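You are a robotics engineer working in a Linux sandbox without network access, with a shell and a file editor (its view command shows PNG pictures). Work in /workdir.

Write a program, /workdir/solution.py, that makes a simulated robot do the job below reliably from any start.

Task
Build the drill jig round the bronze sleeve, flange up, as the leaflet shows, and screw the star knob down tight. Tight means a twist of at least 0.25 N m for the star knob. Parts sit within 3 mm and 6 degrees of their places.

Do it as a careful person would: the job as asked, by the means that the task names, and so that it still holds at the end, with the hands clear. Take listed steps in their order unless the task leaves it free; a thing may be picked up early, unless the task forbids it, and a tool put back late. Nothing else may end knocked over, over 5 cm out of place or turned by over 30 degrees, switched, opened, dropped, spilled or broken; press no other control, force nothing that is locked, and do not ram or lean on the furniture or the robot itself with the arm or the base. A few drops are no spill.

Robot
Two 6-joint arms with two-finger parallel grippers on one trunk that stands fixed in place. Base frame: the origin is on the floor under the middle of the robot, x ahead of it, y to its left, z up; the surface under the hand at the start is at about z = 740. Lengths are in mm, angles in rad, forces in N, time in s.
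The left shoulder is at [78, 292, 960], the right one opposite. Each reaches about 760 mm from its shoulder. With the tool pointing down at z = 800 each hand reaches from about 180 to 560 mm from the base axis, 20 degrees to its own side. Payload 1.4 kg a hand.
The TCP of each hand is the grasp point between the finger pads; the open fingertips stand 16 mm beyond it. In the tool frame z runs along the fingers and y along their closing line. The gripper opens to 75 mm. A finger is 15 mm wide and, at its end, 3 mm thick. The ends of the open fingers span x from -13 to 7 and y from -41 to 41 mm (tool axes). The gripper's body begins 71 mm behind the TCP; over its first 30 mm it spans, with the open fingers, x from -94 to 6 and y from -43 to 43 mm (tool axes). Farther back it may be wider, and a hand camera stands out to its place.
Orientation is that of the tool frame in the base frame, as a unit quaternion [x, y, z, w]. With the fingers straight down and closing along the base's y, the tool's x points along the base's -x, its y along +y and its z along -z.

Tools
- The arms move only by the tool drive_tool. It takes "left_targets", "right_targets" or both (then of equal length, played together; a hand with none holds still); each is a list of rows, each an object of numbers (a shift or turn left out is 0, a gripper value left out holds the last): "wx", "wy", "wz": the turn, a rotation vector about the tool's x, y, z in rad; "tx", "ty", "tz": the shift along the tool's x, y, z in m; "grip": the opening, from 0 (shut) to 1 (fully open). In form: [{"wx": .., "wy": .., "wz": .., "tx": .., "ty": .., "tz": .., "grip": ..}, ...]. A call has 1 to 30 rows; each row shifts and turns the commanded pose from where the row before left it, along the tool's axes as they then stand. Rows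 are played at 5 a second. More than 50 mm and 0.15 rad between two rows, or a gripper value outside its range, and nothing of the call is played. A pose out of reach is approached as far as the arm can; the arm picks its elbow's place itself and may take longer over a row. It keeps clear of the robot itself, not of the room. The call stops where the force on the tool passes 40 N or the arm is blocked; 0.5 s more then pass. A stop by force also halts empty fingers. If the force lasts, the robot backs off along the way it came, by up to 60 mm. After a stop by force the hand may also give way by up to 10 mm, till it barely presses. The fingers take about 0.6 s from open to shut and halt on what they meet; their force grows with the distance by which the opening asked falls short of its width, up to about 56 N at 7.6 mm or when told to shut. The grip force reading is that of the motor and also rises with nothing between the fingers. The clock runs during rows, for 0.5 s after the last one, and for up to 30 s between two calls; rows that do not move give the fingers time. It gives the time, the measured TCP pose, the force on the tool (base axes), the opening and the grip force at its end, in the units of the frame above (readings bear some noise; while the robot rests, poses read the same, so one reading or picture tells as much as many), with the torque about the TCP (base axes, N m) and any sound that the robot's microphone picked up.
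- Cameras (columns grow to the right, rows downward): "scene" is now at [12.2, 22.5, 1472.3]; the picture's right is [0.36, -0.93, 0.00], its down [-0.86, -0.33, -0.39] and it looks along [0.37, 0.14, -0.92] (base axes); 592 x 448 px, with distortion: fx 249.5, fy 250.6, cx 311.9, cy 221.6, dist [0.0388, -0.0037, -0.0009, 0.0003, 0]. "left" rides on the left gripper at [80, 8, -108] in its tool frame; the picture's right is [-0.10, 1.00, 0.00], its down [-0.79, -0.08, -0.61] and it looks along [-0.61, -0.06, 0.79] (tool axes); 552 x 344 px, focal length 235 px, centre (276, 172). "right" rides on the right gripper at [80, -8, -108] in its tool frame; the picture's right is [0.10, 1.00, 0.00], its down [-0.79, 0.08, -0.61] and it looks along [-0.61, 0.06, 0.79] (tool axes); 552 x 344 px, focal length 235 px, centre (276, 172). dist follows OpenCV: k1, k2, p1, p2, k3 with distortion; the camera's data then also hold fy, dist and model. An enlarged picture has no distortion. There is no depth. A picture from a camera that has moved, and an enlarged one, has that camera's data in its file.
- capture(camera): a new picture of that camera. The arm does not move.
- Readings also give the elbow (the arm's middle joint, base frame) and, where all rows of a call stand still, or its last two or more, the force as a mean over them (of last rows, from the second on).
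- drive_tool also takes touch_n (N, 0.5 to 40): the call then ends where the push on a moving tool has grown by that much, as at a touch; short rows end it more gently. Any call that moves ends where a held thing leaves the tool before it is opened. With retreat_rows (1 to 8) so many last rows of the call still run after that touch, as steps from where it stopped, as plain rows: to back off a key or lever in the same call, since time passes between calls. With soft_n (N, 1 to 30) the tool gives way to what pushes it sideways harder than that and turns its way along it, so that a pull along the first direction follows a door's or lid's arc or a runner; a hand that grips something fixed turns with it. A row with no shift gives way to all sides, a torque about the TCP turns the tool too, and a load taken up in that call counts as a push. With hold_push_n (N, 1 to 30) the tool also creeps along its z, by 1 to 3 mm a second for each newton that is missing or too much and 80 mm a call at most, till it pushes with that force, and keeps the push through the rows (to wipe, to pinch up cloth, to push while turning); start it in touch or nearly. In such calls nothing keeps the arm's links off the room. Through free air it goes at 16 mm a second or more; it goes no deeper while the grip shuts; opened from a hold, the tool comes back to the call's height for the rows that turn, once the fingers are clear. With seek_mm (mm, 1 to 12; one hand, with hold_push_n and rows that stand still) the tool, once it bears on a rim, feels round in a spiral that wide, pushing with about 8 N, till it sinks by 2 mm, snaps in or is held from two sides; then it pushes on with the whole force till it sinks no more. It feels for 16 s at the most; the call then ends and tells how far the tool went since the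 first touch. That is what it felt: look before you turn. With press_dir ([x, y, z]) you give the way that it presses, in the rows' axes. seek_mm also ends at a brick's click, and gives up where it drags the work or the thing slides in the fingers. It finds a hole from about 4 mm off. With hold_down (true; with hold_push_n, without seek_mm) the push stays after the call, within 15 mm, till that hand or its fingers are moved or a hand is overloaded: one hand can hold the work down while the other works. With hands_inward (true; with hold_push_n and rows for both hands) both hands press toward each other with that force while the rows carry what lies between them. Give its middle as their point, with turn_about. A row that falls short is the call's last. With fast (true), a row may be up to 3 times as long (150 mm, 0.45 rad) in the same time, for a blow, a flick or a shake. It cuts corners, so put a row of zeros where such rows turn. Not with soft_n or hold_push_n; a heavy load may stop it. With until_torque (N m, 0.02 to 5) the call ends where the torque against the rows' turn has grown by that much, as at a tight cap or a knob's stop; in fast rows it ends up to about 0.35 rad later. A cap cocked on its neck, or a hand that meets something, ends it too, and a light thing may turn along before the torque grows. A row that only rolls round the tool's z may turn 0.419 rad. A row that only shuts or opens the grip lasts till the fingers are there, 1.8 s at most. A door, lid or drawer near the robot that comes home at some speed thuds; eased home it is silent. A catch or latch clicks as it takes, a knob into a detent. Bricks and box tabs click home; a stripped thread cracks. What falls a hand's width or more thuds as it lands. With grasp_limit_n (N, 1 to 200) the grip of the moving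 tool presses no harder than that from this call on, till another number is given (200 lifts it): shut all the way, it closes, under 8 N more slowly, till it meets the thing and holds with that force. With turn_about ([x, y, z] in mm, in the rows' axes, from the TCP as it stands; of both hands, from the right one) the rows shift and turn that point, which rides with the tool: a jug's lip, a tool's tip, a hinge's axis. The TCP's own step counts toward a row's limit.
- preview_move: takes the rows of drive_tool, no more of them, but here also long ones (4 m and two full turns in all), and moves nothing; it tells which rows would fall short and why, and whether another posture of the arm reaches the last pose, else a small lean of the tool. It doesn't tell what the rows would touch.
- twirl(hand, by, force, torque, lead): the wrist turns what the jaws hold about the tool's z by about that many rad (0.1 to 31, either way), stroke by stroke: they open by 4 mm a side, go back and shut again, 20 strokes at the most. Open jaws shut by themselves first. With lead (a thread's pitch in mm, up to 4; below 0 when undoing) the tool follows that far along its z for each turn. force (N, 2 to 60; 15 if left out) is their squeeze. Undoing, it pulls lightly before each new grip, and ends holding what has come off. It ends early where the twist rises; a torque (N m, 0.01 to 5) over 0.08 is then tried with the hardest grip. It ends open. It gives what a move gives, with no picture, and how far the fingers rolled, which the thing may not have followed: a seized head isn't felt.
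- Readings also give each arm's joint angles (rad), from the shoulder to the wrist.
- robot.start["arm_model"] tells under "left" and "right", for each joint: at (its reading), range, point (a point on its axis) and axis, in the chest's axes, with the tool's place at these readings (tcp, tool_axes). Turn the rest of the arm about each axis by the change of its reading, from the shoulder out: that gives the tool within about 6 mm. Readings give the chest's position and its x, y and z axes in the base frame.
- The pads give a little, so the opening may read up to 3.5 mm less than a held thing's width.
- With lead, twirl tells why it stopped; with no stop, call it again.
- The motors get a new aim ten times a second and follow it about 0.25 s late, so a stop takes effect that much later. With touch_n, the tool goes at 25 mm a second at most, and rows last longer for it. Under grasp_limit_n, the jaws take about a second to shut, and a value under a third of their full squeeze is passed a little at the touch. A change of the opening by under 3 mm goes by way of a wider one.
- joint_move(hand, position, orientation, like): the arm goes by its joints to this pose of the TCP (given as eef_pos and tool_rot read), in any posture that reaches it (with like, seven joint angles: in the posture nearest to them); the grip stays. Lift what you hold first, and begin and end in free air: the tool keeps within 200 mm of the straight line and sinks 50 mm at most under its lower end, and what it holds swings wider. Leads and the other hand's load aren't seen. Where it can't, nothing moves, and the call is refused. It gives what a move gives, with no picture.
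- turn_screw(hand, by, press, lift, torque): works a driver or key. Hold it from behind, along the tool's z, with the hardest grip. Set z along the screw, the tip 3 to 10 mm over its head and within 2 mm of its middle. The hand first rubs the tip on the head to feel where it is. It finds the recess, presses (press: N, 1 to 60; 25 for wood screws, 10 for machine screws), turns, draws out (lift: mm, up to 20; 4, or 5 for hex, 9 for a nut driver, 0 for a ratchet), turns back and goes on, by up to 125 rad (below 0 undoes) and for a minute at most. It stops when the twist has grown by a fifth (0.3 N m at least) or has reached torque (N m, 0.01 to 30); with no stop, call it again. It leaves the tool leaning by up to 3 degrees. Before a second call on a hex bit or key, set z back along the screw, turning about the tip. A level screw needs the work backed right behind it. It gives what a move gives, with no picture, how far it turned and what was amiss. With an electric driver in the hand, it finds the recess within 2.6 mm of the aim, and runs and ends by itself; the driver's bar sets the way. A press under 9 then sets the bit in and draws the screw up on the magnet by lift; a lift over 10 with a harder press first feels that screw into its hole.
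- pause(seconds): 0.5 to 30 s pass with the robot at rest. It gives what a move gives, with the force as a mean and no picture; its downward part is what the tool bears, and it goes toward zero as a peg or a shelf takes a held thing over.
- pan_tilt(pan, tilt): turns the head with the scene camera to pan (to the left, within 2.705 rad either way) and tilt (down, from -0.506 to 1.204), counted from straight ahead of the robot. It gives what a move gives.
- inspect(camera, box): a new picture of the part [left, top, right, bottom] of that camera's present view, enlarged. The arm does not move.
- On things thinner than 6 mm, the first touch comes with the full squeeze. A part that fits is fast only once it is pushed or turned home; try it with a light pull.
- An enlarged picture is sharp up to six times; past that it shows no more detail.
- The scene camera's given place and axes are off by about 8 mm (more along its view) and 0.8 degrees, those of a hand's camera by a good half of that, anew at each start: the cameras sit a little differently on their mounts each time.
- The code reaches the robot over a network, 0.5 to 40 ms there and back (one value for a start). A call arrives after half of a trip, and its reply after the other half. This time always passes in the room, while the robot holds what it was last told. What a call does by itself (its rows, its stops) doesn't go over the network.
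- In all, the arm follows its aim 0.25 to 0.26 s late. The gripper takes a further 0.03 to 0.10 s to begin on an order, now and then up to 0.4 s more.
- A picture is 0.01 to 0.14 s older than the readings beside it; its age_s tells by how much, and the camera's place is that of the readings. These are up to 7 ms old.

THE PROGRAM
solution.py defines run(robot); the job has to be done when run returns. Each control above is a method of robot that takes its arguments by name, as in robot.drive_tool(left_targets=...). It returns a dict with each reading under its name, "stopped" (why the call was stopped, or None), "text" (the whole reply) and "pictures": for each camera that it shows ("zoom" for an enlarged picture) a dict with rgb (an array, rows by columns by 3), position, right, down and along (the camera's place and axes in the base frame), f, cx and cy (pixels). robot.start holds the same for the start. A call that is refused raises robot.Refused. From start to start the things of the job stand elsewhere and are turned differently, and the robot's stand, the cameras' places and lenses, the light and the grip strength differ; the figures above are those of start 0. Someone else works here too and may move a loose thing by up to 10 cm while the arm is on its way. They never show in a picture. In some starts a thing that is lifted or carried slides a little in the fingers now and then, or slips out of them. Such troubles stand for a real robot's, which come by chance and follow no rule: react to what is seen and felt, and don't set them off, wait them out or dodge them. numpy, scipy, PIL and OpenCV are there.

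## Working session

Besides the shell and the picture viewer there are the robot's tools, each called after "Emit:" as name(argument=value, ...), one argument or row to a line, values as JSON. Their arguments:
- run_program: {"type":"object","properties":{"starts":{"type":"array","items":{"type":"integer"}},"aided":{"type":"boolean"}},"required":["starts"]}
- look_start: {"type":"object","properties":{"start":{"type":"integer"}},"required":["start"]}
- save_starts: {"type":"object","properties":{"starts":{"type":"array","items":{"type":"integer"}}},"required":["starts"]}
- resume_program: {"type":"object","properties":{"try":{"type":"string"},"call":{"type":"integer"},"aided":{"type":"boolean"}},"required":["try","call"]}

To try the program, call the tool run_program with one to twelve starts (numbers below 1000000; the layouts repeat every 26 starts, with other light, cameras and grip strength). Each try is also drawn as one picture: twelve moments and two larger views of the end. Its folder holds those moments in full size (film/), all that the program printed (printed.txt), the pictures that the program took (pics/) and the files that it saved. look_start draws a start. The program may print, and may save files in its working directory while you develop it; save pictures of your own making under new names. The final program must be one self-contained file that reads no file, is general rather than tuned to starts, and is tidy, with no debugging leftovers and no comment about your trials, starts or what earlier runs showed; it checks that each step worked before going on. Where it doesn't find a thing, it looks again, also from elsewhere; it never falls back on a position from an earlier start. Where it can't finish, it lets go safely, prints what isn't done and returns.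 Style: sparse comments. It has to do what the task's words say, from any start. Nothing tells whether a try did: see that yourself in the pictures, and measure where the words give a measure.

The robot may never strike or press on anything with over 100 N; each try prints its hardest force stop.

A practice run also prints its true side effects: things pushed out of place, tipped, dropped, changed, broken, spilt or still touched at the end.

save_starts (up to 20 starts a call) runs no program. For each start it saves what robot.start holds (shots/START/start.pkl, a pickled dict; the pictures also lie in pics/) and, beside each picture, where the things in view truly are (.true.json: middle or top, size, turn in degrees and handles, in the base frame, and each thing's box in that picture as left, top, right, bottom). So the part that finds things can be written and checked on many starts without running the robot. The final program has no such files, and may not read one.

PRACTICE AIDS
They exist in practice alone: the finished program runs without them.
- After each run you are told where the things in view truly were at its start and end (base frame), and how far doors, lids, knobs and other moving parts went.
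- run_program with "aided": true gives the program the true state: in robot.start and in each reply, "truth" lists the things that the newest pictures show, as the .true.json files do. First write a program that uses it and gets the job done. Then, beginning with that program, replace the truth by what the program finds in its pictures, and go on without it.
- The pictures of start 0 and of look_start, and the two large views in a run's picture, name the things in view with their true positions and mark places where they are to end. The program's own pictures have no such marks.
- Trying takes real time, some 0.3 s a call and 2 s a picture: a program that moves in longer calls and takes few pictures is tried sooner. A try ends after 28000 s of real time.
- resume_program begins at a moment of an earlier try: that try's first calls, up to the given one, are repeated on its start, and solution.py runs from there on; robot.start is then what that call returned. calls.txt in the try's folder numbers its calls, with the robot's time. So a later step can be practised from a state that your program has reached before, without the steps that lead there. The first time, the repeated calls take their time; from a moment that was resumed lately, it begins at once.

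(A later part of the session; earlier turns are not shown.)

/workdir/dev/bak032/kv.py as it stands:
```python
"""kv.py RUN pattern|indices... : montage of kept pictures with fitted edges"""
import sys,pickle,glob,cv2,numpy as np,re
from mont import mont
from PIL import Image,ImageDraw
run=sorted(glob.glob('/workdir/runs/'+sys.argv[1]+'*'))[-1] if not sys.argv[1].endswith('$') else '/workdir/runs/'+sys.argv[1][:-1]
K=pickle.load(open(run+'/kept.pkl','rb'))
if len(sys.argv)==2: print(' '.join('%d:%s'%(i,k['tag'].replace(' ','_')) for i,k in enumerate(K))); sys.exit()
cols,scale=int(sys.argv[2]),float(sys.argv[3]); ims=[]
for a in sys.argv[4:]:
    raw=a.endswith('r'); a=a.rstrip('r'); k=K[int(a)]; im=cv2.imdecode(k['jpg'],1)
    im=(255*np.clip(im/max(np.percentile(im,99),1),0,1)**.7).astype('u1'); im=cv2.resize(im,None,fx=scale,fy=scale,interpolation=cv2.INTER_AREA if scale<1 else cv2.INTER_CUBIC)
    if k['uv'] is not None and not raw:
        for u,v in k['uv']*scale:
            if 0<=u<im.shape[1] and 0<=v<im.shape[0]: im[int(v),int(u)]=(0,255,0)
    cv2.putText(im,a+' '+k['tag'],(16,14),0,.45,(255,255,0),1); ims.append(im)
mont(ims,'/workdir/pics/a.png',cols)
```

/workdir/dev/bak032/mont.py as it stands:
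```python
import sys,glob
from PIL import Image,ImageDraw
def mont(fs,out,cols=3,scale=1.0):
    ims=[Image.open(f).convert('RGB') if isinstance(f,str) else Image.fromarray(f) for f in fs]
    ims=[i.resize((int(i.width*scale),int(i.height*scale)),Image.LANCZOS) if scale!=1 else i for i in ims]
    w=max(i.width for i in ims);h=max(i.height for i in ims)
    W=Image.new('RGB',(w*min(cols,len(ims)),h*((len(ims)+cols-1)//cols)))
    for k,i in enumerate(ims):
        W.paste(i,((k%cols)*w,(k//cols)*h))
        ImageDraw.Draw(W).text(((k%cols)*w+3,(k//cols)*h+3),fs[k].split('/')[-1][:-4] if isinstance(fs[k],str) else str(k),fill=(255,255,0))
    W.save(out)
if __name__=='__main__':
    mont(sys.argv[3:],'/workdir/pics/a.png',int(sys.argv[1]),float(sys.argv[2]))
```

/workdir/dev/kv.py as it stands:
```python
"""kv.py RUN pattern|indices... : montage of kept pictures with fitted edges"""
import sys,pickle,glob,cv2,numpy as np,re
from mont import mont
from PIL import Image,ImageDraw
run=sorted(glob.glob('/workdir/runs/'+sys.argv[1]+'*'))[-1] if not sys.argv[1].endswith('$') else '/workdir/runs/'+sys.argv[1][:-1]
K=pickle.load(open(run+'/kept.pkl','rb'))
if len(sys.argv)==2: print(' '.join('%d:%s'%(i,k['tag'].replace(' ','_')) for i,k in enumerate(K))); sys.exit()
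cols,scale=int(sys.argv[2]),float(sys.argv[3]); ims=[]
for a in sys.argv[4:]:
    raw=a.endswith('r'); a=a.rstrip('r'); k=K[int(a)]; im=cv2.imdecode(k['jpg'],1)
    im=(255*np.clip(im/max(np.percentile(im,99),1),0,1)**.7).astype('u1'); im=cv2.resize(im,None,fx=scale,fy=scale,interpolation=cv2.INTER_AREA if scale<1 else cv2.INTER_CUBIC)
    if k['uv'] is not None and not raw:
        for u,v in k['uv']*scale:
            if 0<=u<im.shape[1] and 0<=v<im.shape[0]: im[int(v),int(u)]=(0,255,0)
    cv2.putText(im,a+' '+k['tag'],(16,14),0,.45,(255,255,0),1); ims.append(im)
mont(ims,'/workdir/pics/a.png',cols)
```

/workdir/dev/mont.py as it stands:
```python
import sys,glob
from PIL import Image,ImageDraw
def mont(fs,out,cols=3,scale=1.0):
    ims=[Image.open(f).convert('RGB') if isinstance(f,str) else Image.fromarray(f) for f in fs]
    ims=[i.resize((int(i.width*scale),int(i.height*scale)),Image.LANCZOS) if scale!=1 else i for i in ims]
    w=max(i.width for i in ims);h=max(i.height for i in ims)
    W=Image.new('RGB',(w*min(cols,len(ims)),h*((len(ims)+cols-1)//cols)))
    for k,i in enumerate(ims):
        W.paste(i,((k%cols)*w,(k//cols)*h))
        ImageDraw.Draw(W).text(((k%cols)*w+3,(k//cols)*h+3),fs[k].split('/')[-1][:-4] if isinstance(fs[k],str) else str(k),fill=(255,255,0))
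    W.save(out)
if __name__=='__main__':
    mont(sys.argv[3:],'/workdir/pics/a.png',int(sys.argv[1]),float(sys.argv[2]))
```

Emit:
run_program(
  starts=[305,306,307,308,310,311,312,313,314,315,316,317],
)

```text
start 305: the program ran to its end; ended at 1694 s after 753 calls; force stops 0; side effects: none; picture: runs/042_start305/film.png
truly, at the start (base frame, mm): jig base middle [371.0, 191.0, 814.0], turned 56.0 degrees; rest ring middle [641.0, 60.0, 746.0], turned -164.0 degrees; bronze sleeve middle [355.0, 372.0, 771.0], turned -40.0 degrees; guide pillar middle [525.0, -13.0, 796.0], turned -66.0 degrees; drill bush middle [495.0, -224.0, 752.0], turned 121.0 degrees; guide pillar middle [547.0, -64.0, 796.0], turned -66.0 degrees; drill bush middle [473.0, -315.0, 752.0], turned 93.0 degrees; bush plate middle [531.0, 373.0, 746.0], turned -77.0 degrees; clamping collar middle [419.0, 69.0, 753.0], turned -77.0 degrees; star knob middle [443.0, -92.0, 753.0], turned -109.0 degrees; pillar holder middle [558.0, -90.0, 750.0], turned -66.0 degrees
truly, at the end (base frame, mm): jig base middle [377.0, 196.0, 814.0], turned 58.0 degrees; rest ring middle [378.0, 196.0, 766.0], turned 140.0 degrees; bronze sleeve middle [377.0, 196.0, 803.0], turned -71.0 degrees; guide pillar middle [407.0, 243.0, 796.0], turned -133.0 degrees; drill bush middle [389.0, 215.0, 847.0], turned -60.0 degrees; guide pillar middle [348.0, 148.0, 796.0], turned -32.0 degrees; drill bush middle [366.0, 176.0, 847.0], turned 153.0 degrees; bush plate middle [377.0, 195.0, 840.0], turned 59.0 degrees; clamping collar middle [377.0, 195.0, 859.0], turned -18.0 degrees; star knob middle [377.0, 196.0, 885.0], turned -59.0 degrees
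Done: the jig is built and the knob is tight.

start 306: the program ran to its end; ended at 1534 s after 703 calls; force stops 0; side effects: none; picture: runs/042_start306/film.png
truly, at the start (base frame, mm): jig base middle [550.0, 346.0, 814.0], turned 80.0 degrees; rest ring middle [291.0, 406.0, 746.0], turned -96.0 degrees; bronze sleeve middle [482.0, 534.0, 771.0], turned 73.0 degrees; guide pillar middle [481.0, -11.0, 796.0], turned -97.0 degrees; drill bush middle [586.0, 8.0, 752.0], turned -36.0 degrees; guide pillar middle [474.0, -66.0, 796.0], turned -97.0 degrees; drill bush middle [403.0, -41.0, 752.0], turned -12.0 degrees; bush plate middle [369.0, 286.0, 746.0], turned -28.0 degrees; clamping collar middle [439.0, 105.0, 753.0], turned -169.0 degrees; star knob middle [545.0, 79.0, 753.0], turned 112.0 degrees; pillar holder middle [470.0, -94.0, 750.0], turned -97.0 degrees
truly, at the end (base frame, mm): jig base middle [406.0, 237.0, 814.0], turned 81.0 degrees; rest ring middle [407.0, 238.0, 766.0], turned -179.0 degrees; bronze sleeve middle [406.0, 237.0, 803.0], turned 35.0 degrees; guide pillar middle [415.0, 293.0, 796.0], turned -158.0 degrees; drill bush middle [402.0, 215.0, 847.0], turned -89.0 degrees; guide pillar middle [397.0, 182.0, 796.0], turned 7.0 degrees; drill bush middle [409.0, 260.0, 847.0], turned -156.0 degrees; bush plate middle [406.0, 237.0, 840.0], turned -99.0 degrees; clamping collar middle [406.0, 237.0, 859.0], turned 107.0 degrees; star knob middle [406.0, 237.0, 885.0], turned -113.0 degrees
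Done: the jig is built and the knob is tight.

start 307: the program ran to its end; ended at 1409 s after 645 calls; force stops 0; side effects: none; picture: runs/042_start307/film.png
truly, at the start (base frame, mm): jig base middle [318.0, -197.0, 814.0], turned 113.0 degrees; rest ring middle [273.0, -59.0, 746.0], turned 20.0 degrees; bronze sleeve middle [437.0, 143.0, 771.0], turned 92.0 degrees; guide pillar middle [479.0, -389.0, 796.0], turned -89.0 degrees; drill bush middle [469.0, -330.0, 752.0], turned -77.0 degrees; guide pillar middle [480.0, -445.0, 796.0], turned -89.0 degrees; drill bush middle [416.0, -234.0, 752.0], turned -81.0 degrees; bush plate middle [510.0, -178.0, 746.0], turned -47.0 degrees; clamping collar middle [594.0, -308.0, 753.0], turned 26.0 degrees; star knob middle [307.0, -548.0, 753.0], turned -170.0 degrees; pillar holder middle [480.0, -473.0, 750.0], turned -89.0 degrees
truly, at the end (base frame, mm): jig base middle [311.0, -173.0, 814.0], turned 113.0 degrees; rest ring middle [311.0, -174.0, 766.0], turned -63.0 degrees; bronze sleeve middle [311.0, -174.0, 803.0], turned 85.0 degrees; guide pillar middle [290.0, -122.0, 796.0], turned -8.0 degrees; drill bush middle [319.0, -195.0, 847.0], turned 126.0 degrees; guide pillar middle [332.0, -225.0, 796.0], turned -158.0 degrees; drill bush middle [302.0, -152.0, 847.0], turned 17.0 degrees; bush plate middle [310.0, -174.0, 840.0], turned 112.0 degrees; clamping collar middle [311.0, -174.0, 859.0], turned 122.0 degrees; star knob middle [311.0, -173.0, 885.0], turned -82.0 degrees; pillar holder middle [480.0, -473.0, 750.0], turned -89.0 degrees
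Done: the jig is built and the knob is tight.

start 308: the program ran to its end; ended at 1665 s after 745 calls; force stops 0; side effects: none; picture: runs/042_start308/film.png
truly, at the start (base frame, mm): jig base middle [399.0, -249.0, 814.0], turned -18.0 degrees; rest ring middle [534.0, -37.0, 746.0], turned -159.0 degrees; bronze sleeve middle [429.0, 459.0, 771.0], turned -143.0 degrees; guide pillar middle [530.0, -126.0, 796.0], turned -86.0 degrees; drill bush middle [559.0, -387.0, 752.0], turned 129.0 degrees; guide pillar middle [534.0, -181.0, 796.0], turned -86.0 degrees; drill bush middle [660.0, -31.0, 752.0], turned 29.0 degrees; bush plate middle [534.0, 263.0, 746.0], turned 73.0 degrees; clamping collar middle [363.0, -108.0, 753.0], turned -51.0 degrees; star knob middle [486.0, 126.0, 753.0], turned -53.0 degrees; pillar holder middle [536.0, -209.0, 750.0], turned -86.0 degrees
truly, at the end (base frame, mm): jig base middle [398.0, -249.0, 814.0], turned -19.0 degrees; rest ring middle [398.0, -249.0, 766.0], turned 32.0 degrees; bronze sleeve middle [398.0, -250.0, 803.0], turned 108.0 degrees; guide pillar middle [451.0, -267.0, 796.0], turned 148.0 degrees; drill bush middle [376.0, -243.0, 847.0], turned 172.0 degrees; guide pillar middle [345.0, -232.0, 796.0], turned -167.0 degrees; drill bush middle [419.0, -257.0, 847.0], turned -49.0 degrees; bush plate middle [398.0, -250.0, 840.0], turned -18.0 degrees; clamping collar middle [398.0, -249.0, 859.0], turned -99.0 degrees; star knob middle [398.0, -249.0, 885.0], turned -90.0 degrees
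Done: the jig is built and the knob is tight.

start 310: the program ran to its end; ended at 1572 s after 722 calls; force stops 0; side effects: none; picture: runs/042_start310/film.png
truly, at the start (base frame, mm): jig base middle [330.0, 335.0, 814.0], turned -98.0 degrees; rest ring middle [357.0, 53.0, 746.0], turned 57.0 degrees; bronze sleeve middle [486.0, 354.0, 771.0], turned 8.0 degrees; guide pillar middle [501.0, 60.0, 796.0], turned -84.0 degrees; drill bush middle [469.0, -283.0, 752.0], turned -83.0 degrees; guide pillar middle [506.0, 4.0, 796.0], turned -84.0 degrees; drill bush middle [423.0, 78.0, 752.0], turned -75.0 degrees; bush plate middle [345.0, 176.0, 746.0], turned -163.0 degrees; clamping collar middle [584.0, -87.0, 753.0], turned 147.0 degrees; star knob middle [281.0, -38.0, 753.0], turned 168.0 degrees; pillar holder middle [509.0, -24.0, 750.0], turned -84.0 degrees; leaflet middle [751.0, 258.0, 873.0], turned -88.0 degrees
truly, at the end (base frame, mm): jig base middle [330.0, 334.0, 814.0], turned -98.0 degrees; rest ring middle [331.0, 334.0, 766.0], turned 78.0 degrees; bronze sleeve middle [330.0, 334.0, 803.0], turned 13.0 degrees; guide pillar middle [338.0, 390.0, 796.0], turned -114.0 degrees; drill bush middle [326.0, 312.0, 847.0], turned -44.0 degrees; guide pillar middle [322.0, 279.0, 796.0], turned 21.0 degrees; drill bush middle [333.0, 356.0, 847.0], turned 80.0 degrees; bush plate middle [330.0, 334.0, 840.0], turned -99.0 degrees; clamping collar middle [330.0, 334.0, 859.0], turned -73.0 degrees; star knob middle [330.0, 334.0, 885.0], turned -97.0 degrees
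Done: the jig is built and the knob is tight.

start 311: the program ran to its end; ended at 1600 s after 714 calls; force stops 0; side effects: none; picture: runs/042_start311/film.png
truly, at the start (base frame, mm): jig base middle [461.0, 0.0, 814.0], turned 4.0 degrees; rest ring middle [411.0, 213.0, 746.0], turned -155.0 degrees; bronze sleeve middle [431.0, 386.0, 771.0], turned 167.0 degrees; guide pillar middle [634.0, -27.0, 796.0], turned -101.0 degrees; drill bush middle [436.0, 86.0, 752.0], turned 157.0 degrees; guide pillar middle [623.0, -82.0, 796.0], turned -101.0 degrees; drill bush middle [429.0, -230.0, 752.0], turned -142.0 degrees; bush plate middle [596.0, 387.0, 746.0], turned 80.0 degrees; clamping collar middle [527.0, 170.0, 753.0], turned 157.0 degrees; star knob middle [638.0, 131.0, 753.0], turned -103.0 degrees; pillar holder middle [617.0, -109.0, 750.0], turned -101.0 degrees
truly, at the end (base frame, mm): jig base middle [352.0, -101.0, 814.0], turned 5.0 degrees; rest ring middle [352.0, -101.0, 766.0], turned -51.0 degrees; bronze sleeve middle [352.0, -101.0, 803.0], turned 96.0 degrees; guide pillar middle [296.0, -107.0, 796.0], turned -41.0 degrees; drill bush middle [330.0, -103.0, 847.0], turned 86.0 degrees; guide pillar middle [408.0, -96.0, 796.0], turned -55.0 degrees; drill bush middle [375.0, -99.0, 847.0], turned -167.0 degrees; bush plate middle [352.0, -101.0, 840.0], turned 5.0 degrees; clamping collar middle [352.0, -101.0, 859.0], turned 160.0 degrees; star knob middle [352.0, -101.0, 885.0], turned -138.0 degrees
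SETBACK the ring is not where it was 211.2 
Done: the jig is built and the knob is tight.

start 312: the program ran to its end; ended at 3246 s after 1783 calls; force stops 0; side effects: none; picture: runs/042_start312/film.png
truly, at the start (base frame, mm): jig base middle [319.0, 145.0, 814.0], turned -171.0 degrees; rest ring middle [464.0, 63.0, 746.0], turned 159.0 degrees; bronze sleeve middle [504.0, 238.0, 771.0], turned -69.0 degrees; guide pillar middle [529.0, -174.0, 796.0], turned -92.0 degrees; drill bush middle [327.0, -195.0, 752.0], turned -138.0 degrees; guide pillar middle [526.0, -230.0, 796.0], turned -92.0 degrees; drill bush middle [402.0, 7.0, 752.0], turned 160.0 degrees; bush plate middle [433.0, 356.0, 746.0], turned -41.0 degrees; clamping collar middle [368.0, -50.0, 753.0], turned -83.0 degrees; star knob middle [600.0, -243.0, 753.0], turned 175.0 degrees; pillar holder middle [525.0, -258.0, 750.0], turned -92.0 degrees
truly, at the end (base frame, mm): jig base middle [319.0, 145.0, 814.0], turned -172.0 degrees; rest ring middle [319.0, 144.0, 766.0], turned 26.0 degrees; bronze sleeve middle [319.0, 145.0, 803.0], turned -93.0 degrees; guide pillar middle [375.0, 152.0, 796.0], turned 9.0 degrees; drill bush middle [296.0, 141.0, 847.0], turned 18.0 degrees; guide pillar middle [264.0, 136.0, 796.0], turned -7.0 degrees; drill bush middle [342.0, 147.0, 847.0], turned -178.0 degrees; bush plate middle [319.0, 144.0, 840.0], turned 8.0 degrees; clamping collar middle [319.0, 144.0, 859.0], turned -91.0 degrees; star knob middle [318.0, 144.0, 885.0], turned -87.0 degrees
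SETBACK the ring slipped out 117.2 
SETBACK the knob slipped out 1147.8 
SETBACK the knob does not come tight 2665.5 
SETBACK the knob is nowhere to be seen 2770.4 
SETBACK the knob is nowhere to be seen 2866.0 
SETBACK the knob is nowhere to be seen 2959.7 
SETBACK the knob is nowhere to be seen 3054.1 
SETBACK the knob is nowhere to be seen 3149.8 
SETBACK the knob is nowhere to be seen 3241.3 
Not done, still to be fitted: knob

start 313: the program ran to its end; ended at 1621 s after 745 calls; force stops 0; side effects: none; picture: runs/042_start313/film.png
truly, at the start (base frame, mm): jig base middle [337.0, 122.0, 814.0], turned -179.0 degrees; rest ring middle [448.0, 223.0, 746.0], turned 97.0 degrees; bronze sleeve middle [461.0, 396.0, 771.0], turned -18.0 degrees; guide pillar middle [500.0, -146.0, 796.0], turned -90.0 degrees; drill bush middle [310.0, -113.0, 752.0], turned 124.0 degrees; guide pillar middle [500.0, -202.0, 796.0], turned -90.0 degrees; drill bush middle [551.0, -77.0, 752.0], turned -136.0 degrees; bush plate middle [535.0, 64.0, 746.0], turned -81.0 degrees; clamping collar middle [354.0, 11.0, 753.0], turned 117.0 degrees; star knob middle [441.0, -59.0, 753.0], turned 171.0 degrees; pillar holder middle [500.0, -230.0, 750.0], turned -90.0 degrees
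truly, at the end (base frame, mm): jig base middle [337.0, 122.0, 814.0], turned -179.0 degrees; rest ring middle [337.0, 122.0, 766.0], turned 52.0 degrees; bronze sleeve middle [336.0, 122.0, 803.0], turned -63.0 degrees; guide pillar middle [280.0, 121.0, 796.0], turned 151.0 degrees; drill bush middle [359.0, 123.0, 847.0], turned -115.0 degrees; guide pillar middle [392.0, 123.0, 796.0], turned 6.0 degrees; drill bush middle [314.0, 121.0, 847.0], turned 121.0 degrees; bush plate middle [336.0, 122.0, 840.0], turned 1.0 degrees; clamping collar middle [336.0, 123.0, 859.0], turned 132.0 degrees; star knob middle [337.0, 122.0, 885.0], turned 109.0 degrees
SETBACK the ring slipped out 100.2 
Done: the jig is built and the knob is tight.

start 314: the program ran to its end; ended at 1587 s after 743 calls; force stops 0; side effects: none; picture: runs/042_start314/film.png
truly, at the start (base frame, mm): jig base middle [352.0, -245.0, 814.0], turned -114.0 degrees; rest ring middle [529.0, 453.0, 746.0], turned 98.0 degrees; bronze sleeve middle [294.0, 238.0, 771.0], turned 139.0 degrees; guide pillar middle [491.0, -157.0, 796.0], turned -89.0 degrees; drill bush middle [550.0, -211.0, 752.0], turned 11.0 degrees; guide pillar middle [492.0, -213.0, 796.0], turned -89.0 degrees; drill bush middle [546.0, -34.0, 752.0], turned 100.0 degrees; bush plate middle [503.0, 179.0, 746.0], turned 111.0 degrees; clamping collar middle [502.0, 65.0, 753.0], turned 95.0 degrees; star knob middle [283.0, 3.0, 753.0], turned 25.0 degrees; pillar holder middle [492.0, -241.0, 750.0], turned -89.0 degrees
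truly, at the end (base frame, mm): jig base middle [353.0, -306.0, 814.0], turned -114.0 degrees; rest ring middle [353.0, -305.0, 766.0], turned 0.0 degrees; bronze sleeve middle [353.0, -306.0, 803.0], turned 56.0 degrees; guide pillar middle [375.0, -255.0, 796.0], turned -115.0 degrees; drill bush middle [343.0, -327.0, 847.0], turned -161.0 degrees; guide pillar middle [330.0, -357.0, 796.0], turned 171.0 degrees; drill bush middle [361.0, -285.0, 847.0], turned 4.0 degrees; bush plate middle [352.0, -306.0, 840.0], turned -114.0 degrees; clamping collar middle [352.0, -306.0, 859.0], turned 117.0 degrees; star knob middle [353.0, -306.0, 885.0], turned -53.0 degrees
Done: the jig is built and the knob is tight.

start 315: the program ran to its end; ended at 1352 s after 614 calls; force stops 0; side effects: none; picture: runs/042_start315/film.png
truly, at the start (base frame, mm): jig base middle [437.0, 110.0, 814.0], turned -175.0 degrees; rest ring middle [284.0, 372.0, 746.0], turned 130.0 degrees; bronze sleeve middle [509.0, 446.0, 771.0], turned -134.0 degrees; guide pillar middle [494.0, -25.0, 796.0], turned -86.0 degrees; drill bush middle [594.0, 103.0, 752.0], turned -163.0 degrees; guide pillar middle [498.0, -81.0, 796.0], turned -86.0 degrees; drill bush middle [428.0, -10.0, 752.0], turned -56.0 degrees; bush plate middle [393.0, 528.0, 746.0], turned -79.0 degrees; clamping collar middle [510.0, 228.0, 753.0], turned -126.0 degrees; star knob middle [307.0, -33.0, 753.0], turned -55.0 degrees; pillar holder middle [500.0, -109.0, 750.0], turned -86.0 degrees
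truly, at the end (base frame, mm): jig base middle [363.0, 119.0, 814.0], turned -174.0 degrees; rest ring middle [363.0, 119.0, 766.0], turned 47.0 degrees; bronze sleeve middle [362.0, 119.0, 803.0], turned 173.0 degrees; guide pillar middle [419.0, 125.0, 796.0], turned -143.0 degrees; drill bush middle [340.0, 117.0, 847.0], turned -127.0 degrees; guide pillar middle [307.0, 113.0, 796.0], turned 7.0 degrees; drill bush middle [386.0, 122.0, 847.0], turned 26.0 degrees; bush plate middle [362.0, 120.0, 840.0], turned -174.0 degrees; clamping collar middle [363.0, 120.0, 859.0], turned -105.0 degrees; star knob middle [363.0, 119.0, 885.0], turned -22.0 degrees
Done: the jig is built and the knob is tight.

start 316: the program ran to its end; ended at 1796 s after 827 calls; force stops 0; side effects: none; picture: runs/042_start316/film.png
truly, at the start (base frame, mm): jig base middle [584.0, 14.0, 814.0], turned 173.0 degrees; rest ring middle [414.0, -17.0, 746.0], turned 35.0 degrees; bronze sleeve middle [415.0, 251.0, 771.0], turned 107.0 degrees; guide pillar middle [623.0, -144.0, 796.0], turned -96.0 degrees; drill bush middle [463.0, -413.0, 752.0], turned 85.0 degrees; guide pillar middle [618.0, -200.0, 796.0], turned -96.0 degrees; drill bush middle [357.0, -19.0, 752.0], turned 56.0 degrees; bush plate middle [476.0, 152.0, 746.0], turned 17.0 degrees; clamping collar middle [328.0, -288.0, 753.0], turned -1.0 degrees; star knob middle [413.0, -217.0, 753.0], turned -4.0 degrees; pillar holder middle [615.0, -228.0, 750.0], turned -96.0 degrees
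truly, at the end (base frame, mm): jig base middle [377.0, 139.0, 814.0], turned 172.0 degrees; rest ring middle [376.0, 138.0, 766.0], turned 102.0 degrees; bronze sleeve middle [376.0, 139.0, 803.0], turned 83.0 degrees; guide pillar middle [321.0, 147.0, 796.0], turned -8.0 degrees; drill bush middle [398.0, 136.0, 847.0], turned 121.0 degrees; drill bush middle [353.0, 143.0, 847.0], turned -41.0 degrees; bush plate middle [376.0, 139.0, 840.0], turned -8.0 degrees; clamping collar middle [377.0, 138.0, 859.0], turned -9.0 degrees; star knob middle [377.0, 139.0, 885.0], turned -6.0 degrees
SETBACK the ring is not where it was 219.4 
Done: the jig is built and the knob is tight.

start 317: the program ran to its end; ended at 1501 s after 689 calls; force stops 0; side effects: none; picture: runs/042_start317/film.png
truly, at the start (base frame, mm): jig base middle [648.0, 210.0, 814.0], turned 129.0 degrees; rest ring middle [574.0, 529.0, 746.0], turned -90.0 degrees; bronze sleeve middle [495.0, 245.0, 771.0], turned 41.0 degrees; guide pillar middle [551.0, 39.0, 796.0], turned -104.0 degrees; drill bush middle [460.0, 154.0, 752.0], turned -34.0 degrees; guide pillar middle [537.0, -15.0, 796.0], turned -104.0 degrees; drill bush middle [519.0, 159.0, 752.0], turned 18.0 degrees; bush plate middle [388.0, 520.0, 746.0], turned -105.0 degrees; clamping collar middle [428.0, 32.0, 753.0], turned 73.0 degrees; star knob middle [389.0, 187.0, 753.0], turned 0.0 degrees; pillar holder middle [530.0, -42.0, 750.0], turned -104.0 degrees
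truly, at the end (base frame, mm): jig base middle [432.0, 321.0, 814.0], turned 130.0 degrees; rest ring middle [433.0, 320.0, 766.0], turned 84.0 degrees; bronze sleeve middle [432.0, 321.0, 803.0], turned 65.0 degrees; guide pillar middle [396.0, 364.0, 796.0], turned -125.0 degrees; drill bush middle [417.0, 339.0, 847.0], turned 95.0 degrees; guide pillar middle [468.0, 278.0, 796.0], turned 25.0 degrees; drill bush middle [447.0, 304.0, 847.0], turned 72.0 degrees; bush plate middle [432.0, 321.0, 840.0], turned 130.0 degrees; clamping collar middle [432.0, 321.0, 859.0], turned 82.0 degrees; star knob middle [432.0, 321.0, 885.0], turned 72.0 degrees
Done: the jig is built and the knob is tight.
```

```bash
cd /workdir/dev; f=../runs/042_start312/log.txt; n=$(grep -n "^knob" $f | head -1 | cut -d: -f1); sed -n "$n,\$p" $f | grep -v "^STOCK" | cut -c1-150 > /tmp/k.txt; grep -n "^knob\|SETBACK\|strokes" /tmp/k.txt; grep "  seen" /tmp/k.txt | awk '{printf "%s ", $(NF-1)}'; echo; m=$(grep -n "turn True" /tmp/k.txt | head -1 | cut -d: -f1); sed -n "$((m-6)),$((m+70))p" /tmp/k.txt
```

```text
1:knob right cost 4.3 [20.  0.] (array([345., -25.]), array([0., 0., 1.])) t 1044.2
13:knob left cost 0.3 [0. 0.] False t 1113.6
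21:SETBACK the knob slipped out 1147.8 
23:knob right cost 5.4 [10.  0.] (array([370., -25.]), array([0., 0., 1.])) t 1170.6
40:knob left cost 1.8 [0. 0.] False t 1259.3
54:  strokes -2.76 0.0 1.3199999999999998
296:SETBACK the knob does not come tight 2665.5 
302:SETBACK the knob is nowhere to be seen 2770.4 
307:SETBACK the knob is nowhere to be seen 2866.0 
312:SETBACK the knob is nowhere to be seen 2959.7 
317:SETBACK the knob is nowhere to be seen 3054.1 
322:SETBACK the knob is nowhere to be seen 3149.8 
327:SETBACK the knob is nowhere to be seen 3241.3 
-0.32] 0.01] -0.23] ] -0.26] -0.29] -0.19] -0.48] -0.14] -0.44] -0.27] ] -0.32] -0.57] ] -0.11] -0.37] -0.54] -0.12] -0.02] -0.39] ] -0.41] -0.21] -0.37] 1.01] -0.44] 0.33] -0.47] -0.38] -0.06] -0.23] 0.03] 0.15] -0.41] 0.07] -0.09] -0.07] 0.08] 0.29] -871.54] -1.02] ] -1.54] -872.02] -1.17] -871.49] ] -872.01] -1.52] -871.77] -0.83] sed: invalid option -- '6'
Usage: sed [OPTION]... {script-only-if-no-other-script} [input-file]...

  -n, --quiet, --silent
                 suppress automatic printing of pattern space
      --debug
                 annotate program execution
  -e script, --expression=script
                 add the script to the commands to be executed
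  -f script-file, --file=script-file
                 add the contents of script-file to the commands to be executed
  --follow-symlinks
                 follow symlinks when processing in place
  -i[SUFFIX], --in-place[=SUFFIX]
                 edit files in place (makes backup if SUFFIX supplied)
  -l N, --line-length=N
                 specify the desired line-wrap length for the 'l' command
  --posix
                 disable all GNU extensions.
  -E, -r, --regexp-extended
                 use extended regular expressions in the script
                 (for portability use POSIX -E).
  -s, --separate
                 consider files as separate rather than as a single,
                 continuous long stream.
      --sandbox
                 operate in sandbox mode (disable e/r/w commands).
  -u, --unbuffered
                 load minimal amounts of data from the input files and flush
                 the output buffers more often
  -z, --null-data
                 separate lines by NUL characters
      --help     display this help and exit
      --version  output version information and exit

If no -e, --expression, -f, or --file option is given, then the first
non-option argument is taken as the sed script to interpret.  All
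remaining arguments are names of input files; if no input files are
specified, then the standard input is read.

GNU sed home page: <https://www.gnu.org/software/sed/>.
General help using GNU software: <https://www.gnu.org/gethelp/>.
```

```bash
cd /workdir/dev; sed -n 40,190p /tmp/k.txt | grep -v "  jig"; echo ...; sed -n 280,303p /tmp/k.txt; python3 kv.py '042_start312$' | tr ' ' '\n' | tail -112 | tr '\n' ' '
```

```text
knob left cost 1.8 [0. 0.] False t 1259.3
  locate knob 0.75 264 [369.98 -18.75 732.62] [-2.03 -1.02  1.29] 
  locate knob 0.70 278 [370.17 -18.6  732.55] [ 0.19  0.15 -0.07] 
  at grasp [ 0.07 -0.54  0.32]
  width 40.2 55.7
  load 0.62 237 [-0.88  0.    0.48] [-0.48 -0.96 -1.11] 40.2
  load 0.61 235 [ 0.05 -0.17 -0.4 ] [-0.28  0.17 -0.02] 40.2
  part at [  7.78  -5.05 168.77] [-0.81 -0.25  0.16]
  part at [  1.01  -0.31 153.55] [-0.48  0.03  0.03]
  part at [ -0.69   0.2  152.45] [ 0.06 -0.13 -0.3 ]
  pushed [ 1.32 -0.3  -9.16] [1.2, -0.4, -1.5] [0.02 0.  ]
  strokes -2.76 0.0 1.3199999999999998
  turn False 0.06 -0.874 [  1.47   0.65 134.73] [-0.07, -0.02, 0.06] 40.2
  turn False 0.11 -1.747 [ -0.28   0.74 132.46] [0.02, -0.02, 0.08] 40.2
  turn False 0.06 -2.634 [ -0.47   0.08 132.62] [0.04, -0.06, 0.09] 40.2
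  turn False 0.05 -2.755 [ -0.98  -0.01 133.56] [-0.06, 0.01, 0.04] 40.2
  seen 0.44 105 [ 0.14  0.29 -0.32] 2
  turn False 0.13 -0.495 [ -1.18   0.85 131.96] [0.02, 0.06, 0.03] 39.2
  turn False 0.12 -1.377 [ -0.36   0.95 132.29] [-0.01, -0.09, 0.07] 39.2
  turn False 0.12 -2.229 [ -1.52   1.48 132.15] [0.01, -0.07, 0.07] 39.2
  turn False 0.08 -2.752 [ -2.24   0.66 131.92] [-0.07, -0.02, 0.05] 39.2
  seen 0.46 105 [0.15 0.23 0.01] 2
  turn False 0.15 -0.485 [ -0.67   0.47 131.4 ] [-0.12, -0.07, 0.05] 39.3
  turn False 0.19 -1.364 [  0.47   1.53 131.9 ] [0.02, -0.05, 0.05] 39.3
  turn False 0.20 -2.217 [ -0.91   1.66 131.64] [0.01, 0.09, 0.07] 39.3
  turn False 0.17 -2.743 [ -1.2    0.1  131.03] [-0.14, -0.03, 0.07] 39.3
  seen 0.48 106 [ 0.06  0.25 -0.23] 2
  turn False 0.22 -0.476 [  0.24   0.92 132.13] [0.0, 0.0, 0.05] 39.4
  turn False 0.19 -1.335 [  0.13   1.42 132.32] [-0.04, 0.02, 0.05] 39.4
  turn False 0.20 -2.206 [ -1.91   1.   132.09] [0.0, 0.07, 0.03] 39.4
  turn False 0.14 -2.746 [ -1.39   0.15 131.66] [-0.04, 0.04, 0.02] 39.4
  seen 0.48 105 [ 0.01  0.21 -0.4 ] 2
  turn False 0.15 -0.480 [ -0.09   0.94 130.95] [0.01, -0.04, 0.05] 39.7
  turn False 0.16 -1.341 [ -0.02   2.06 131.36] [-0.13, -0.06, 0.07] 39.7
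  turn False 0.13 -2.214 [ -1.57   1.74 131.21] [-0.04, -0.03, 0.09] 39.7
  turn False 0.07 -2.753 [ -1.54  -0.38 131.1 ] [0.03, 0.07, 0.06] 39.7
  seen 0.46 105 [ 0.06  0.36 -0.26] 2
  turn False 0.13 -0.489 [ -1.1    0.84 132.13] [0.06, 0.04, 0.09] 39.2
  turn False 0.19 -1.367 [ -0.86   1.35 132.21] [0.04, 0.03, 0.03] 39.2
  turn False 0.16 -2.222 [ -1.72   0.89 131.97] [-0.04, 0.0, 0.07] 39.2
  turn False 0.13 -2.747 [ -2.4    0.98 131.66] [-0.08, 0.03, 0.07] 39.2
  seen 0.48 106 [ 0.08  0.01 -0.29] 2
  turn False 0.13 -0.484 [ -0.    -0.05 131.48] [-0.04, 0.06, 0.06] 39.5
  turn False 0.15 -1.368 [  0.53   1.13 131.89] [-0.04, 0.0, 0.06] 39.5
  turn False 0.12 -2.226 [ -0.41   1.46 131.55] [0.06, 0.09, 0.07] 39.5
  turn False 0.13 -2.747 [ -0.41   0.74 131.53] [-0.04, 0.09, 0.06] 39.5
  seen 0.48 105 [-0.01 -0.1  -0.19] 2
  turn False 0.19 -0.473 [ -0.79   1.03 132.13] [0.02, 0.01, 0.02] 39.3
  turn False 0.17 -1.335 [ -0.18   1.29 132.23] [-0.06, -0.09, 0.05] 39.3
  turn False 0.18 -2.208 [ -1.3    0.83 131.8 ] [-0.06, 0.02, 0.07] 39.3
  turn False 0.10 -2.750 [ -2.1    0.04 131.78] [-0.02, -0.02, 0.09] 39.3
  seen 0.48 105 [ 0.06  0.42 -0.48] 2
  turn False 0.15 -0.485 [  0.18   0.42 130.86] [-0.01, 0.01, 0.05] 39.3
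  turn False 0.10 -1.373 [  0.15   2.08 131.18] [0.04, -0.01, 0.03] 39.3
  turn False 0.08 -2.231 [ -1.4    2.21 130.72] [-0.01, -0.01, 0.02] 39.3
  turn False 0.13 -2.747 [ -1.47   0.47 130.81] [-0.08, 0.02, 0.04] 39.3
  seen 0.46 105 [ 0.11  0.27 -0.14] 2
  turn False 0.14 -0.486 [ -0.9    0.5  132.47] [0.0, 0.05, 0.0] 39.3
  turn False 0.12 -1.371 [ -0.34   1.15 132.64] [-0.06, -0.04, 0.06] 39.3
  turn False 0.13 -2.226 [ -0.87   0.94 131.99] [-0.04, -0.02, 0.04] 39.3
  turn False 0.13 -2.747 [ -1.12   0.82 131.99] [0.01, 0.06, 0.01] 39.3
  seen 0.47 105 [ 0.03  0.22 -0.44] 2
  turn False 0.17 -0.478 [ -0.98   0.92 131.84] [-0.03, -0.07, 0.05] 39.0
  turn False 0.15 -1.340 [ -0.86   1.13 132.24] [-0.1, -0.08, 0.02] 39.0
  turn False 0.23 -2.205 [ -0.57   1.31 132.  ] [-0.09, -0.05, 0.07] 39.0
  turn False 0.14 -2.746 [ -1.46   0.19 131.89] [-0.01, 0.08, 0.04] 39.0
  seen 0.47 105 [ 0.04  0.62 -0.27] 2
  turn False 0.14 -0.485 [ -0.68   0.59 132.47] [0.01, 0.1, 0.07] 39.1
  turn False 0.17 -1.366 [ -1.13   1.11 132.47] [0.04, 0.13, 0.05] 39.1
  turn False 0.10 -2.227 [ -1.24   1.68 131.95] [0.01, -0.02, 0.07] 39.1
  turn False 0.10 -2.750 [ -2.13   0.5  131.73] [-0.05, 0.09, 0.05] 39.1
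  seen 0.47 105 [-0.06  0.35 -0.5 ] 2
  turn False 0.18 -0.480 [ -0.01   0.39 132.03] [0.03, 0.01, 0.09] 39.4
  turn False 0.15 -1.365 [  0.5    0.99 132.24] [-0.02, -0.01, 0.04] 39.4
  turn False 0.15 -2.222 [ -0.55   1.54 131.92] [0.0, -0.03, 0.05] 39.4
  turn False 0.11 -2.749 [ -1.02   0.44 131.61] [-0.13, 0.0, 0.0] 39.4
  seen 0.50 106 [ 0.01  0.18 -0.32] 2
  turn False 0.16 -0.474 [ -0.36   0.65 131.87] [0.0, -0.06, 0.06] 39.3
  turn False 0.18 -1.335 [  0.19   0.69 132.15] [0.02, 0.04, 0.04] 39.3
  turn False 0.17 -2.209 [ -0.28   1.32 131.74] [-0.03, -0.02, 0.06] 39.3
  turn False 0.10 -2.750 [ -1.35   0.53 131.71] [0.01, 0.05, 0.05] 39.3
  seen 0.46 105 [ 0.01  0.25 -0.57] 2
  turn False 0.21 -0.479 [ -0.52   0.4  132.13] [-0.1, 0.02, 0.13] 39.3
  turn False 0.21 -1.335 [  0.15   0.82 132.44] [-0.06, 0.03, 0.06] 39.3
  turn False 0.17 -2.208 [ -0.17   1.3  132.09] [-0.03, 0.01, 0.07] 39.3
  turn False 0.14 -2.745 [ -0.7    0.37 131.58] [-0.16, 0.01, 0.08] 39.3
  seen 0.50 105 [-0.02  0.21 -0.5 ] 2
  turn False 0.15 -0.474 [ -0.85  -0.07 131.35] [-0.02, 0.07, 0.07] 39.4
  turn False 0.16 -1.337 [ -0.36   0.68 131.75] [-0.05, -0.04, 0.04] 39.4
  turn False 0.11 -2.215 [ -0.87   1.19 131.71] [-0.1, 0.01, 0.09] 39.4
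  turn False 0.11 -2.749 [ -1.24   0.24 131.3 ] [-0.13, 0.01, 0.05] 39.4
  seen 0.48 105 [ 0.03  0.4  -0.11] 2
  turn False 0.19 -0.478 [ -0.44   0.83 132.07] [-0.01, 0.03, 0.03] 39.3
  turn False 0.19 -1.337 [  0.38   0.79 132.09] [-0.03, 0.0, 0.07] 39.3
  turn False 0.18 -2.208 [ -0.31   1.51 131.87] [0.0, 0.0, 0.06] 39.3
  turn False 0.08 -2.751 [ -1.56   0.73 131.63] [0.09, 0.02, 0.1] 39.3
  seen 0.47 105 [ 0.    0.14 -0.37] 2
  turn False 0.14 -0.487 [ -0.23   0.45 131.97] [0.01, 0.05, 0.07] 39.2
  turn False 0.18 -1.366 [  0.61   0.76 131.97] [0.01, 0.02, 0.07] 39.2
  turn False 0.19 -2.219 [  0.09   1.59 131.74] [-0.02, 0.07, 0.08] 39.2
  turn False 0.12 -2.748 [ -0.52   1.11 131.74] [-0.08, 0.04, 0.02] 39.2
  seen 0.48 105 [ 0.03  0.17 -0.54] 2
  turn False 0.20 -0.478 [ -0.34   0.18 132.07] [0.07, 0.1, 0.04] 39.1
  turn False 0.21 -1.335 [  0.24   1.33 132.39] [0.0, 0.06, 0.05] 39.1
  turn False 0.18 -2.208 [ -0.16   1.   131.65] [-0.02, -0.06, 0.04] 39.1
  turn False 0.13 -2.747 [ -0.78   0.87 131.54] [-0.06, 0.07, 0.04] 39.1
  seen 0.49 106 [ 0.16  0.06 -0.12] 2
  turn False 0.16 -0.476 [ -0.44   0.16 131.79] [0.06, 0.02, 0.07] 39.5
  turn False 0.20 -1.335 [  0.18   1.18 132.31] [0.02, 0.05, 0.07] 39.5
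  turn False 0.17 -2.209 [ -0.57   1.75 132.08] [0.07, 0.0, 0.07] 39.5
  turn False 0.25 -2.735 [ -1.53   0.45 132.06] [-0.01, -0.04, 0.08] 39.4
  seen 0.48 105 [ 0.04  0.13 -0.02] 2
  turn False 0.19 -0.467 [ -0.4    1.11 131.91] [0.05, 0.04, 0.04] 39.4
  turn False 0.23 -1.326 [  0.7    1.22 132.03] [-0.01, 0.03, 0.04] 39.4
  turn False 0.23 -2.199 [ -0.19   1.87 132.01] [0.02, 0.08, -0.01] 39.4
  turn False 0.10 -2.750 [ -1.     1.27 131.88] [0.01, 0.08, 0.03] 39.4
  seen 0.50 106 [ 0.02  0.26 -0.39] 2
  turn False 0.15 -0.478 [ -0.96   0.45 131.9 ] [-0.07, -0.03, -0.02] 39.5
  turn False 0.19 -1.336 [  0.15   1.17 132.11] [-0.06, 0.02, 0.08] 39.5
  turn False 0.20 -2.206 [ -0.62   1.65 131.68] [-0.11, -0.08, 0.04] 39.5
  turn False 0.22 -2.738 [ -0.85   1.02 131.77] [-0.03, 0.07, 0.08] 39.5
  seen 0.50 106 [ 0.07  0.33 -0.3 ] 2
  turn False 0.15 -0.469 [ -0.98   0.62 132.18] [-0.01, 0.0, 0.09] 39.3
  turn False 0.20 -1.330 [  0.44   0.71 132.31] [-0.11, 0.0, 0.03] 39.3
  turn False 0.19 -2.205 [ -0.06   1.5  131.88] [0.01, 0.01, 0.07] 39.3
  turn False 0.14 -2.746 [ -0.35   0.9  131.66] [-0.13, -0.06, 0.09] 39.3
...
  turn False 0.25 -2.735 [ -0.74   1.57 131.92] [-0.12, -0.05, 0.07] 39.3
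  jig 0.73 510 [-0.23 -0.36 -0.33] [-0.16 -0.08]
  seen 0.45 105 [ 0.16  0.41 -0.07] 2
  turn False 0.13 -0.467 [  0.34   1.39 131.06] [0.0, 0.02, 0.07] 39.8
  turn False 0.21 -1.328 [ -0.06   1.18 131.39] [-0.05, -0.11, 0.07] 39.8
  turn False 0.26 -2.196 [ -0.5    1.49 131.57] [-0.01, -0.03, 0.06] 39.8
  turn False 0.20 -2.740 [ -0.99   1.17 131.24] [-0.04, -0.03, 0.08] 39.8
  jig 0.74 506 [0.15 0.46 0.24] [-0.19 -0.07]
  seen 0.46 105 [0.16 0.38 0.08] 2
  turn False 0.14 -0.484 [ -0.62   1.16 131.31] [-0.07, -0.01, 0.07] 39.4
  turn False 0.26 -1.357 [ -0.32   0.82 131.93] [-0.02, 0.05, 0.05] 39.4
  turn False 0.26 -2.207 [ -0.58   1.2  131.82] [-0.02, 0.02, 0.05] 39.4
  turn False 0.23 -2.736 [ -0.98   1.43 131.61] [-0.03, 0.04, 0.06] 39.4
  jig 0.73 510 [-0.06  0.12 -0.22] [-0.18 -0.12]
  seen 0.49 106 [0.21 0.36 0.29] 2
Setback: the knob does not come tight
SETBACK the knob does not come tight 2665.5 
ORDER [38.71  4.65 -6.6 ] 0.07102839014699347
  jig 0.67 453 [-12.87  11.27  -0.  ] [-0.2  -0.02]
  seen 0.00 0 [-334.2  -105.19 -871.54] 0
  seen 0.54 106 [-0.16  0.23 -1.02] 7
Setback: the knob is nowhere to be seen
SETBACK the knob is nowhere to be seen 2770.4 
  jig 0.67 459 [-12.63  11.09   0.11] [-0.2   0.09]
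114:locate_knob 115:locate_knob 116:locate_knob 117:locate_knob 118:load_knob 119:locate_knob 120:locate_knob 121:locate_knob 122:locate_knob 123:load_knob 124:load_knob 125:locate_knob 126:locate_knob 127:locate_knob 128:locate_knob 129:load_knob 130:load_knob 131:jig 132:jig 133:jig 134:jig 135:seat 136:jig 137:seat 138:jig 139:seat 140:jig 141:seat 142:jig 143:seat 144:jig 145:seat 146:jig 147:seat 148:jig 149:seat 150:jig 151:seat 152:jig 153:seat 154:jig 155:seat 156:jig 157:seat 158:jig 159:seat 160:jig 161:seat 162:jig 163:seat 164:jig 165:seat 166:jig 167:seat 168:jig 169:seat 170:jig 171:seat 172:jig 173:seat 174:jig 175:seat 176:jig 177:seat 178:jig 179:seat 180:jig 181:seat 182:jig 183:seat 184:jig 185:seat 186:jig 187:seat 188:jig 189:seat 190:jig 191:seat 192:jig 193:seat 194:jig 195:seat 196:jig 197:seat 198:jig 199:seat 200:jig 201:seat 202:jig 203:seat 204:jig 205:seat 206:jig 207:seat 208:jig 209:seat 210:jig 211:seat 212:jig 213:seat 214:jig 215:seat 216:jig 217:seat 218:jig 219:seat 220:jig 221:seat 222:jig 223:seat 224:jig 225:seat 
```

```bash
cd /workdir/dev; sed -n 1,40p /tmp/k.txt; python3 kv.py '042_start312$' 4 0.68 117 118r 119r 119 121r 121 123r 123 128r 129r 135r 135
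```

```text
knob right cost 4.3 [20.  0.] (array([345., -25.]), array([0., 0., 1.])) t 1044.2
  locate knob 0.78 307 [ 594.04 -249.57  736.73] [-0.62  0.22  1.32] 
  locate knob 0.72 352 [ 593.86 -250.84  736.82] [-0.18 -1.27  0.09] 
  at grasp [ 0.89  0.88 -0.93]
  width 40.2 55.7
  load 0.70 322 [-0.06 -0.17  0.1 ] [-0.37 -0.42  0.62] 40.2
  load 0.70 321 [ 0.07 -0.02 -0.06] [-0.05  0.03 -0.04] 40.2
  down 12 8.606468514386052
  down 3 0.7606511946966066
  down -5 -1.5712010366903542
  locate knob 0.78 300 [342.03 -25.68 738.66] [-0.36  0.73  0.18] 
  locate knob 0.89 112 [344.49 -21.67 743.53] [2.46 4.01 4.87] 
knob left cost 0.3 [0. 0.] False t 1113.6
  locate knob 0.80 280 [343.72 -20.87 744.48] [-0.77  0.81  0.94] 
  locate knob 0.80 280 [343.77 -21.01 744.32] [ 0.05 -0.14 -0.16] 
  at grasp [-0.76  0.6  -1.15]
  width 39.8 55.6
  load 0.80 230 [ 0.27 -0.06 -0.76] [-0.39 -1.35 -0.55] 39.8
STOP 1147.8 stopped in row 9 (left hand): the held thing left the tool; the commanded pose is now the measured one []
Setback: the knob slipped out
SETBACK the knob slipped out 1147.8 
  locate knob 0.77 107 [ 423.81 -116.79  724.52] [ -6.49   1.87 -15.49] 
knob right cost 5.4 [10.  0.] (array([370., -25.]), array([0., 0., 1.])) t 1170.6
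  locate knob 0.65 282 [ 424.16 -118.55  725.6 ] [ 0.35 -1.75  1.07] 
  locate knob 0.62 292 [ 423.29 -116.92  725.65] [-0.87  1.63  0.06] 
  at grasp [ 1.36 -1.52  0.82]
  locate knob 0.61 293 [ 422.98 -116.12  725.49] [-0.32  0.79 -0.16] 
  at grasp [ 1.16 -0.76  0.98]
  width 40.2 55.9
  load 0.55 238 [ 0.37 -0.12 -0.6 ] [-0.29 -0.63 -0.08] 40.2
  load 0.57 239 [ 0.03 -0.08 -0.07] [-0.14 -0.   -0.14] 40.2
  down 12 11.878307803281928
  down 3 4.3837368634046925
  down -5 -4.817776858336401
  down -13 -10.84741467907861
  down -21 -14.77358673044705
  down -29 -14.942632359553613
  locate knob 0.63 266 [369.42 -22.67 726.85] [ 0.22 -0.91  1.03] 
  locate knob 0.77 111 [372.01 -17.72 731.33] [2.59 4.94 4.48] 
knob left cost 1.8 [0. 0.] False t 1259.3
```

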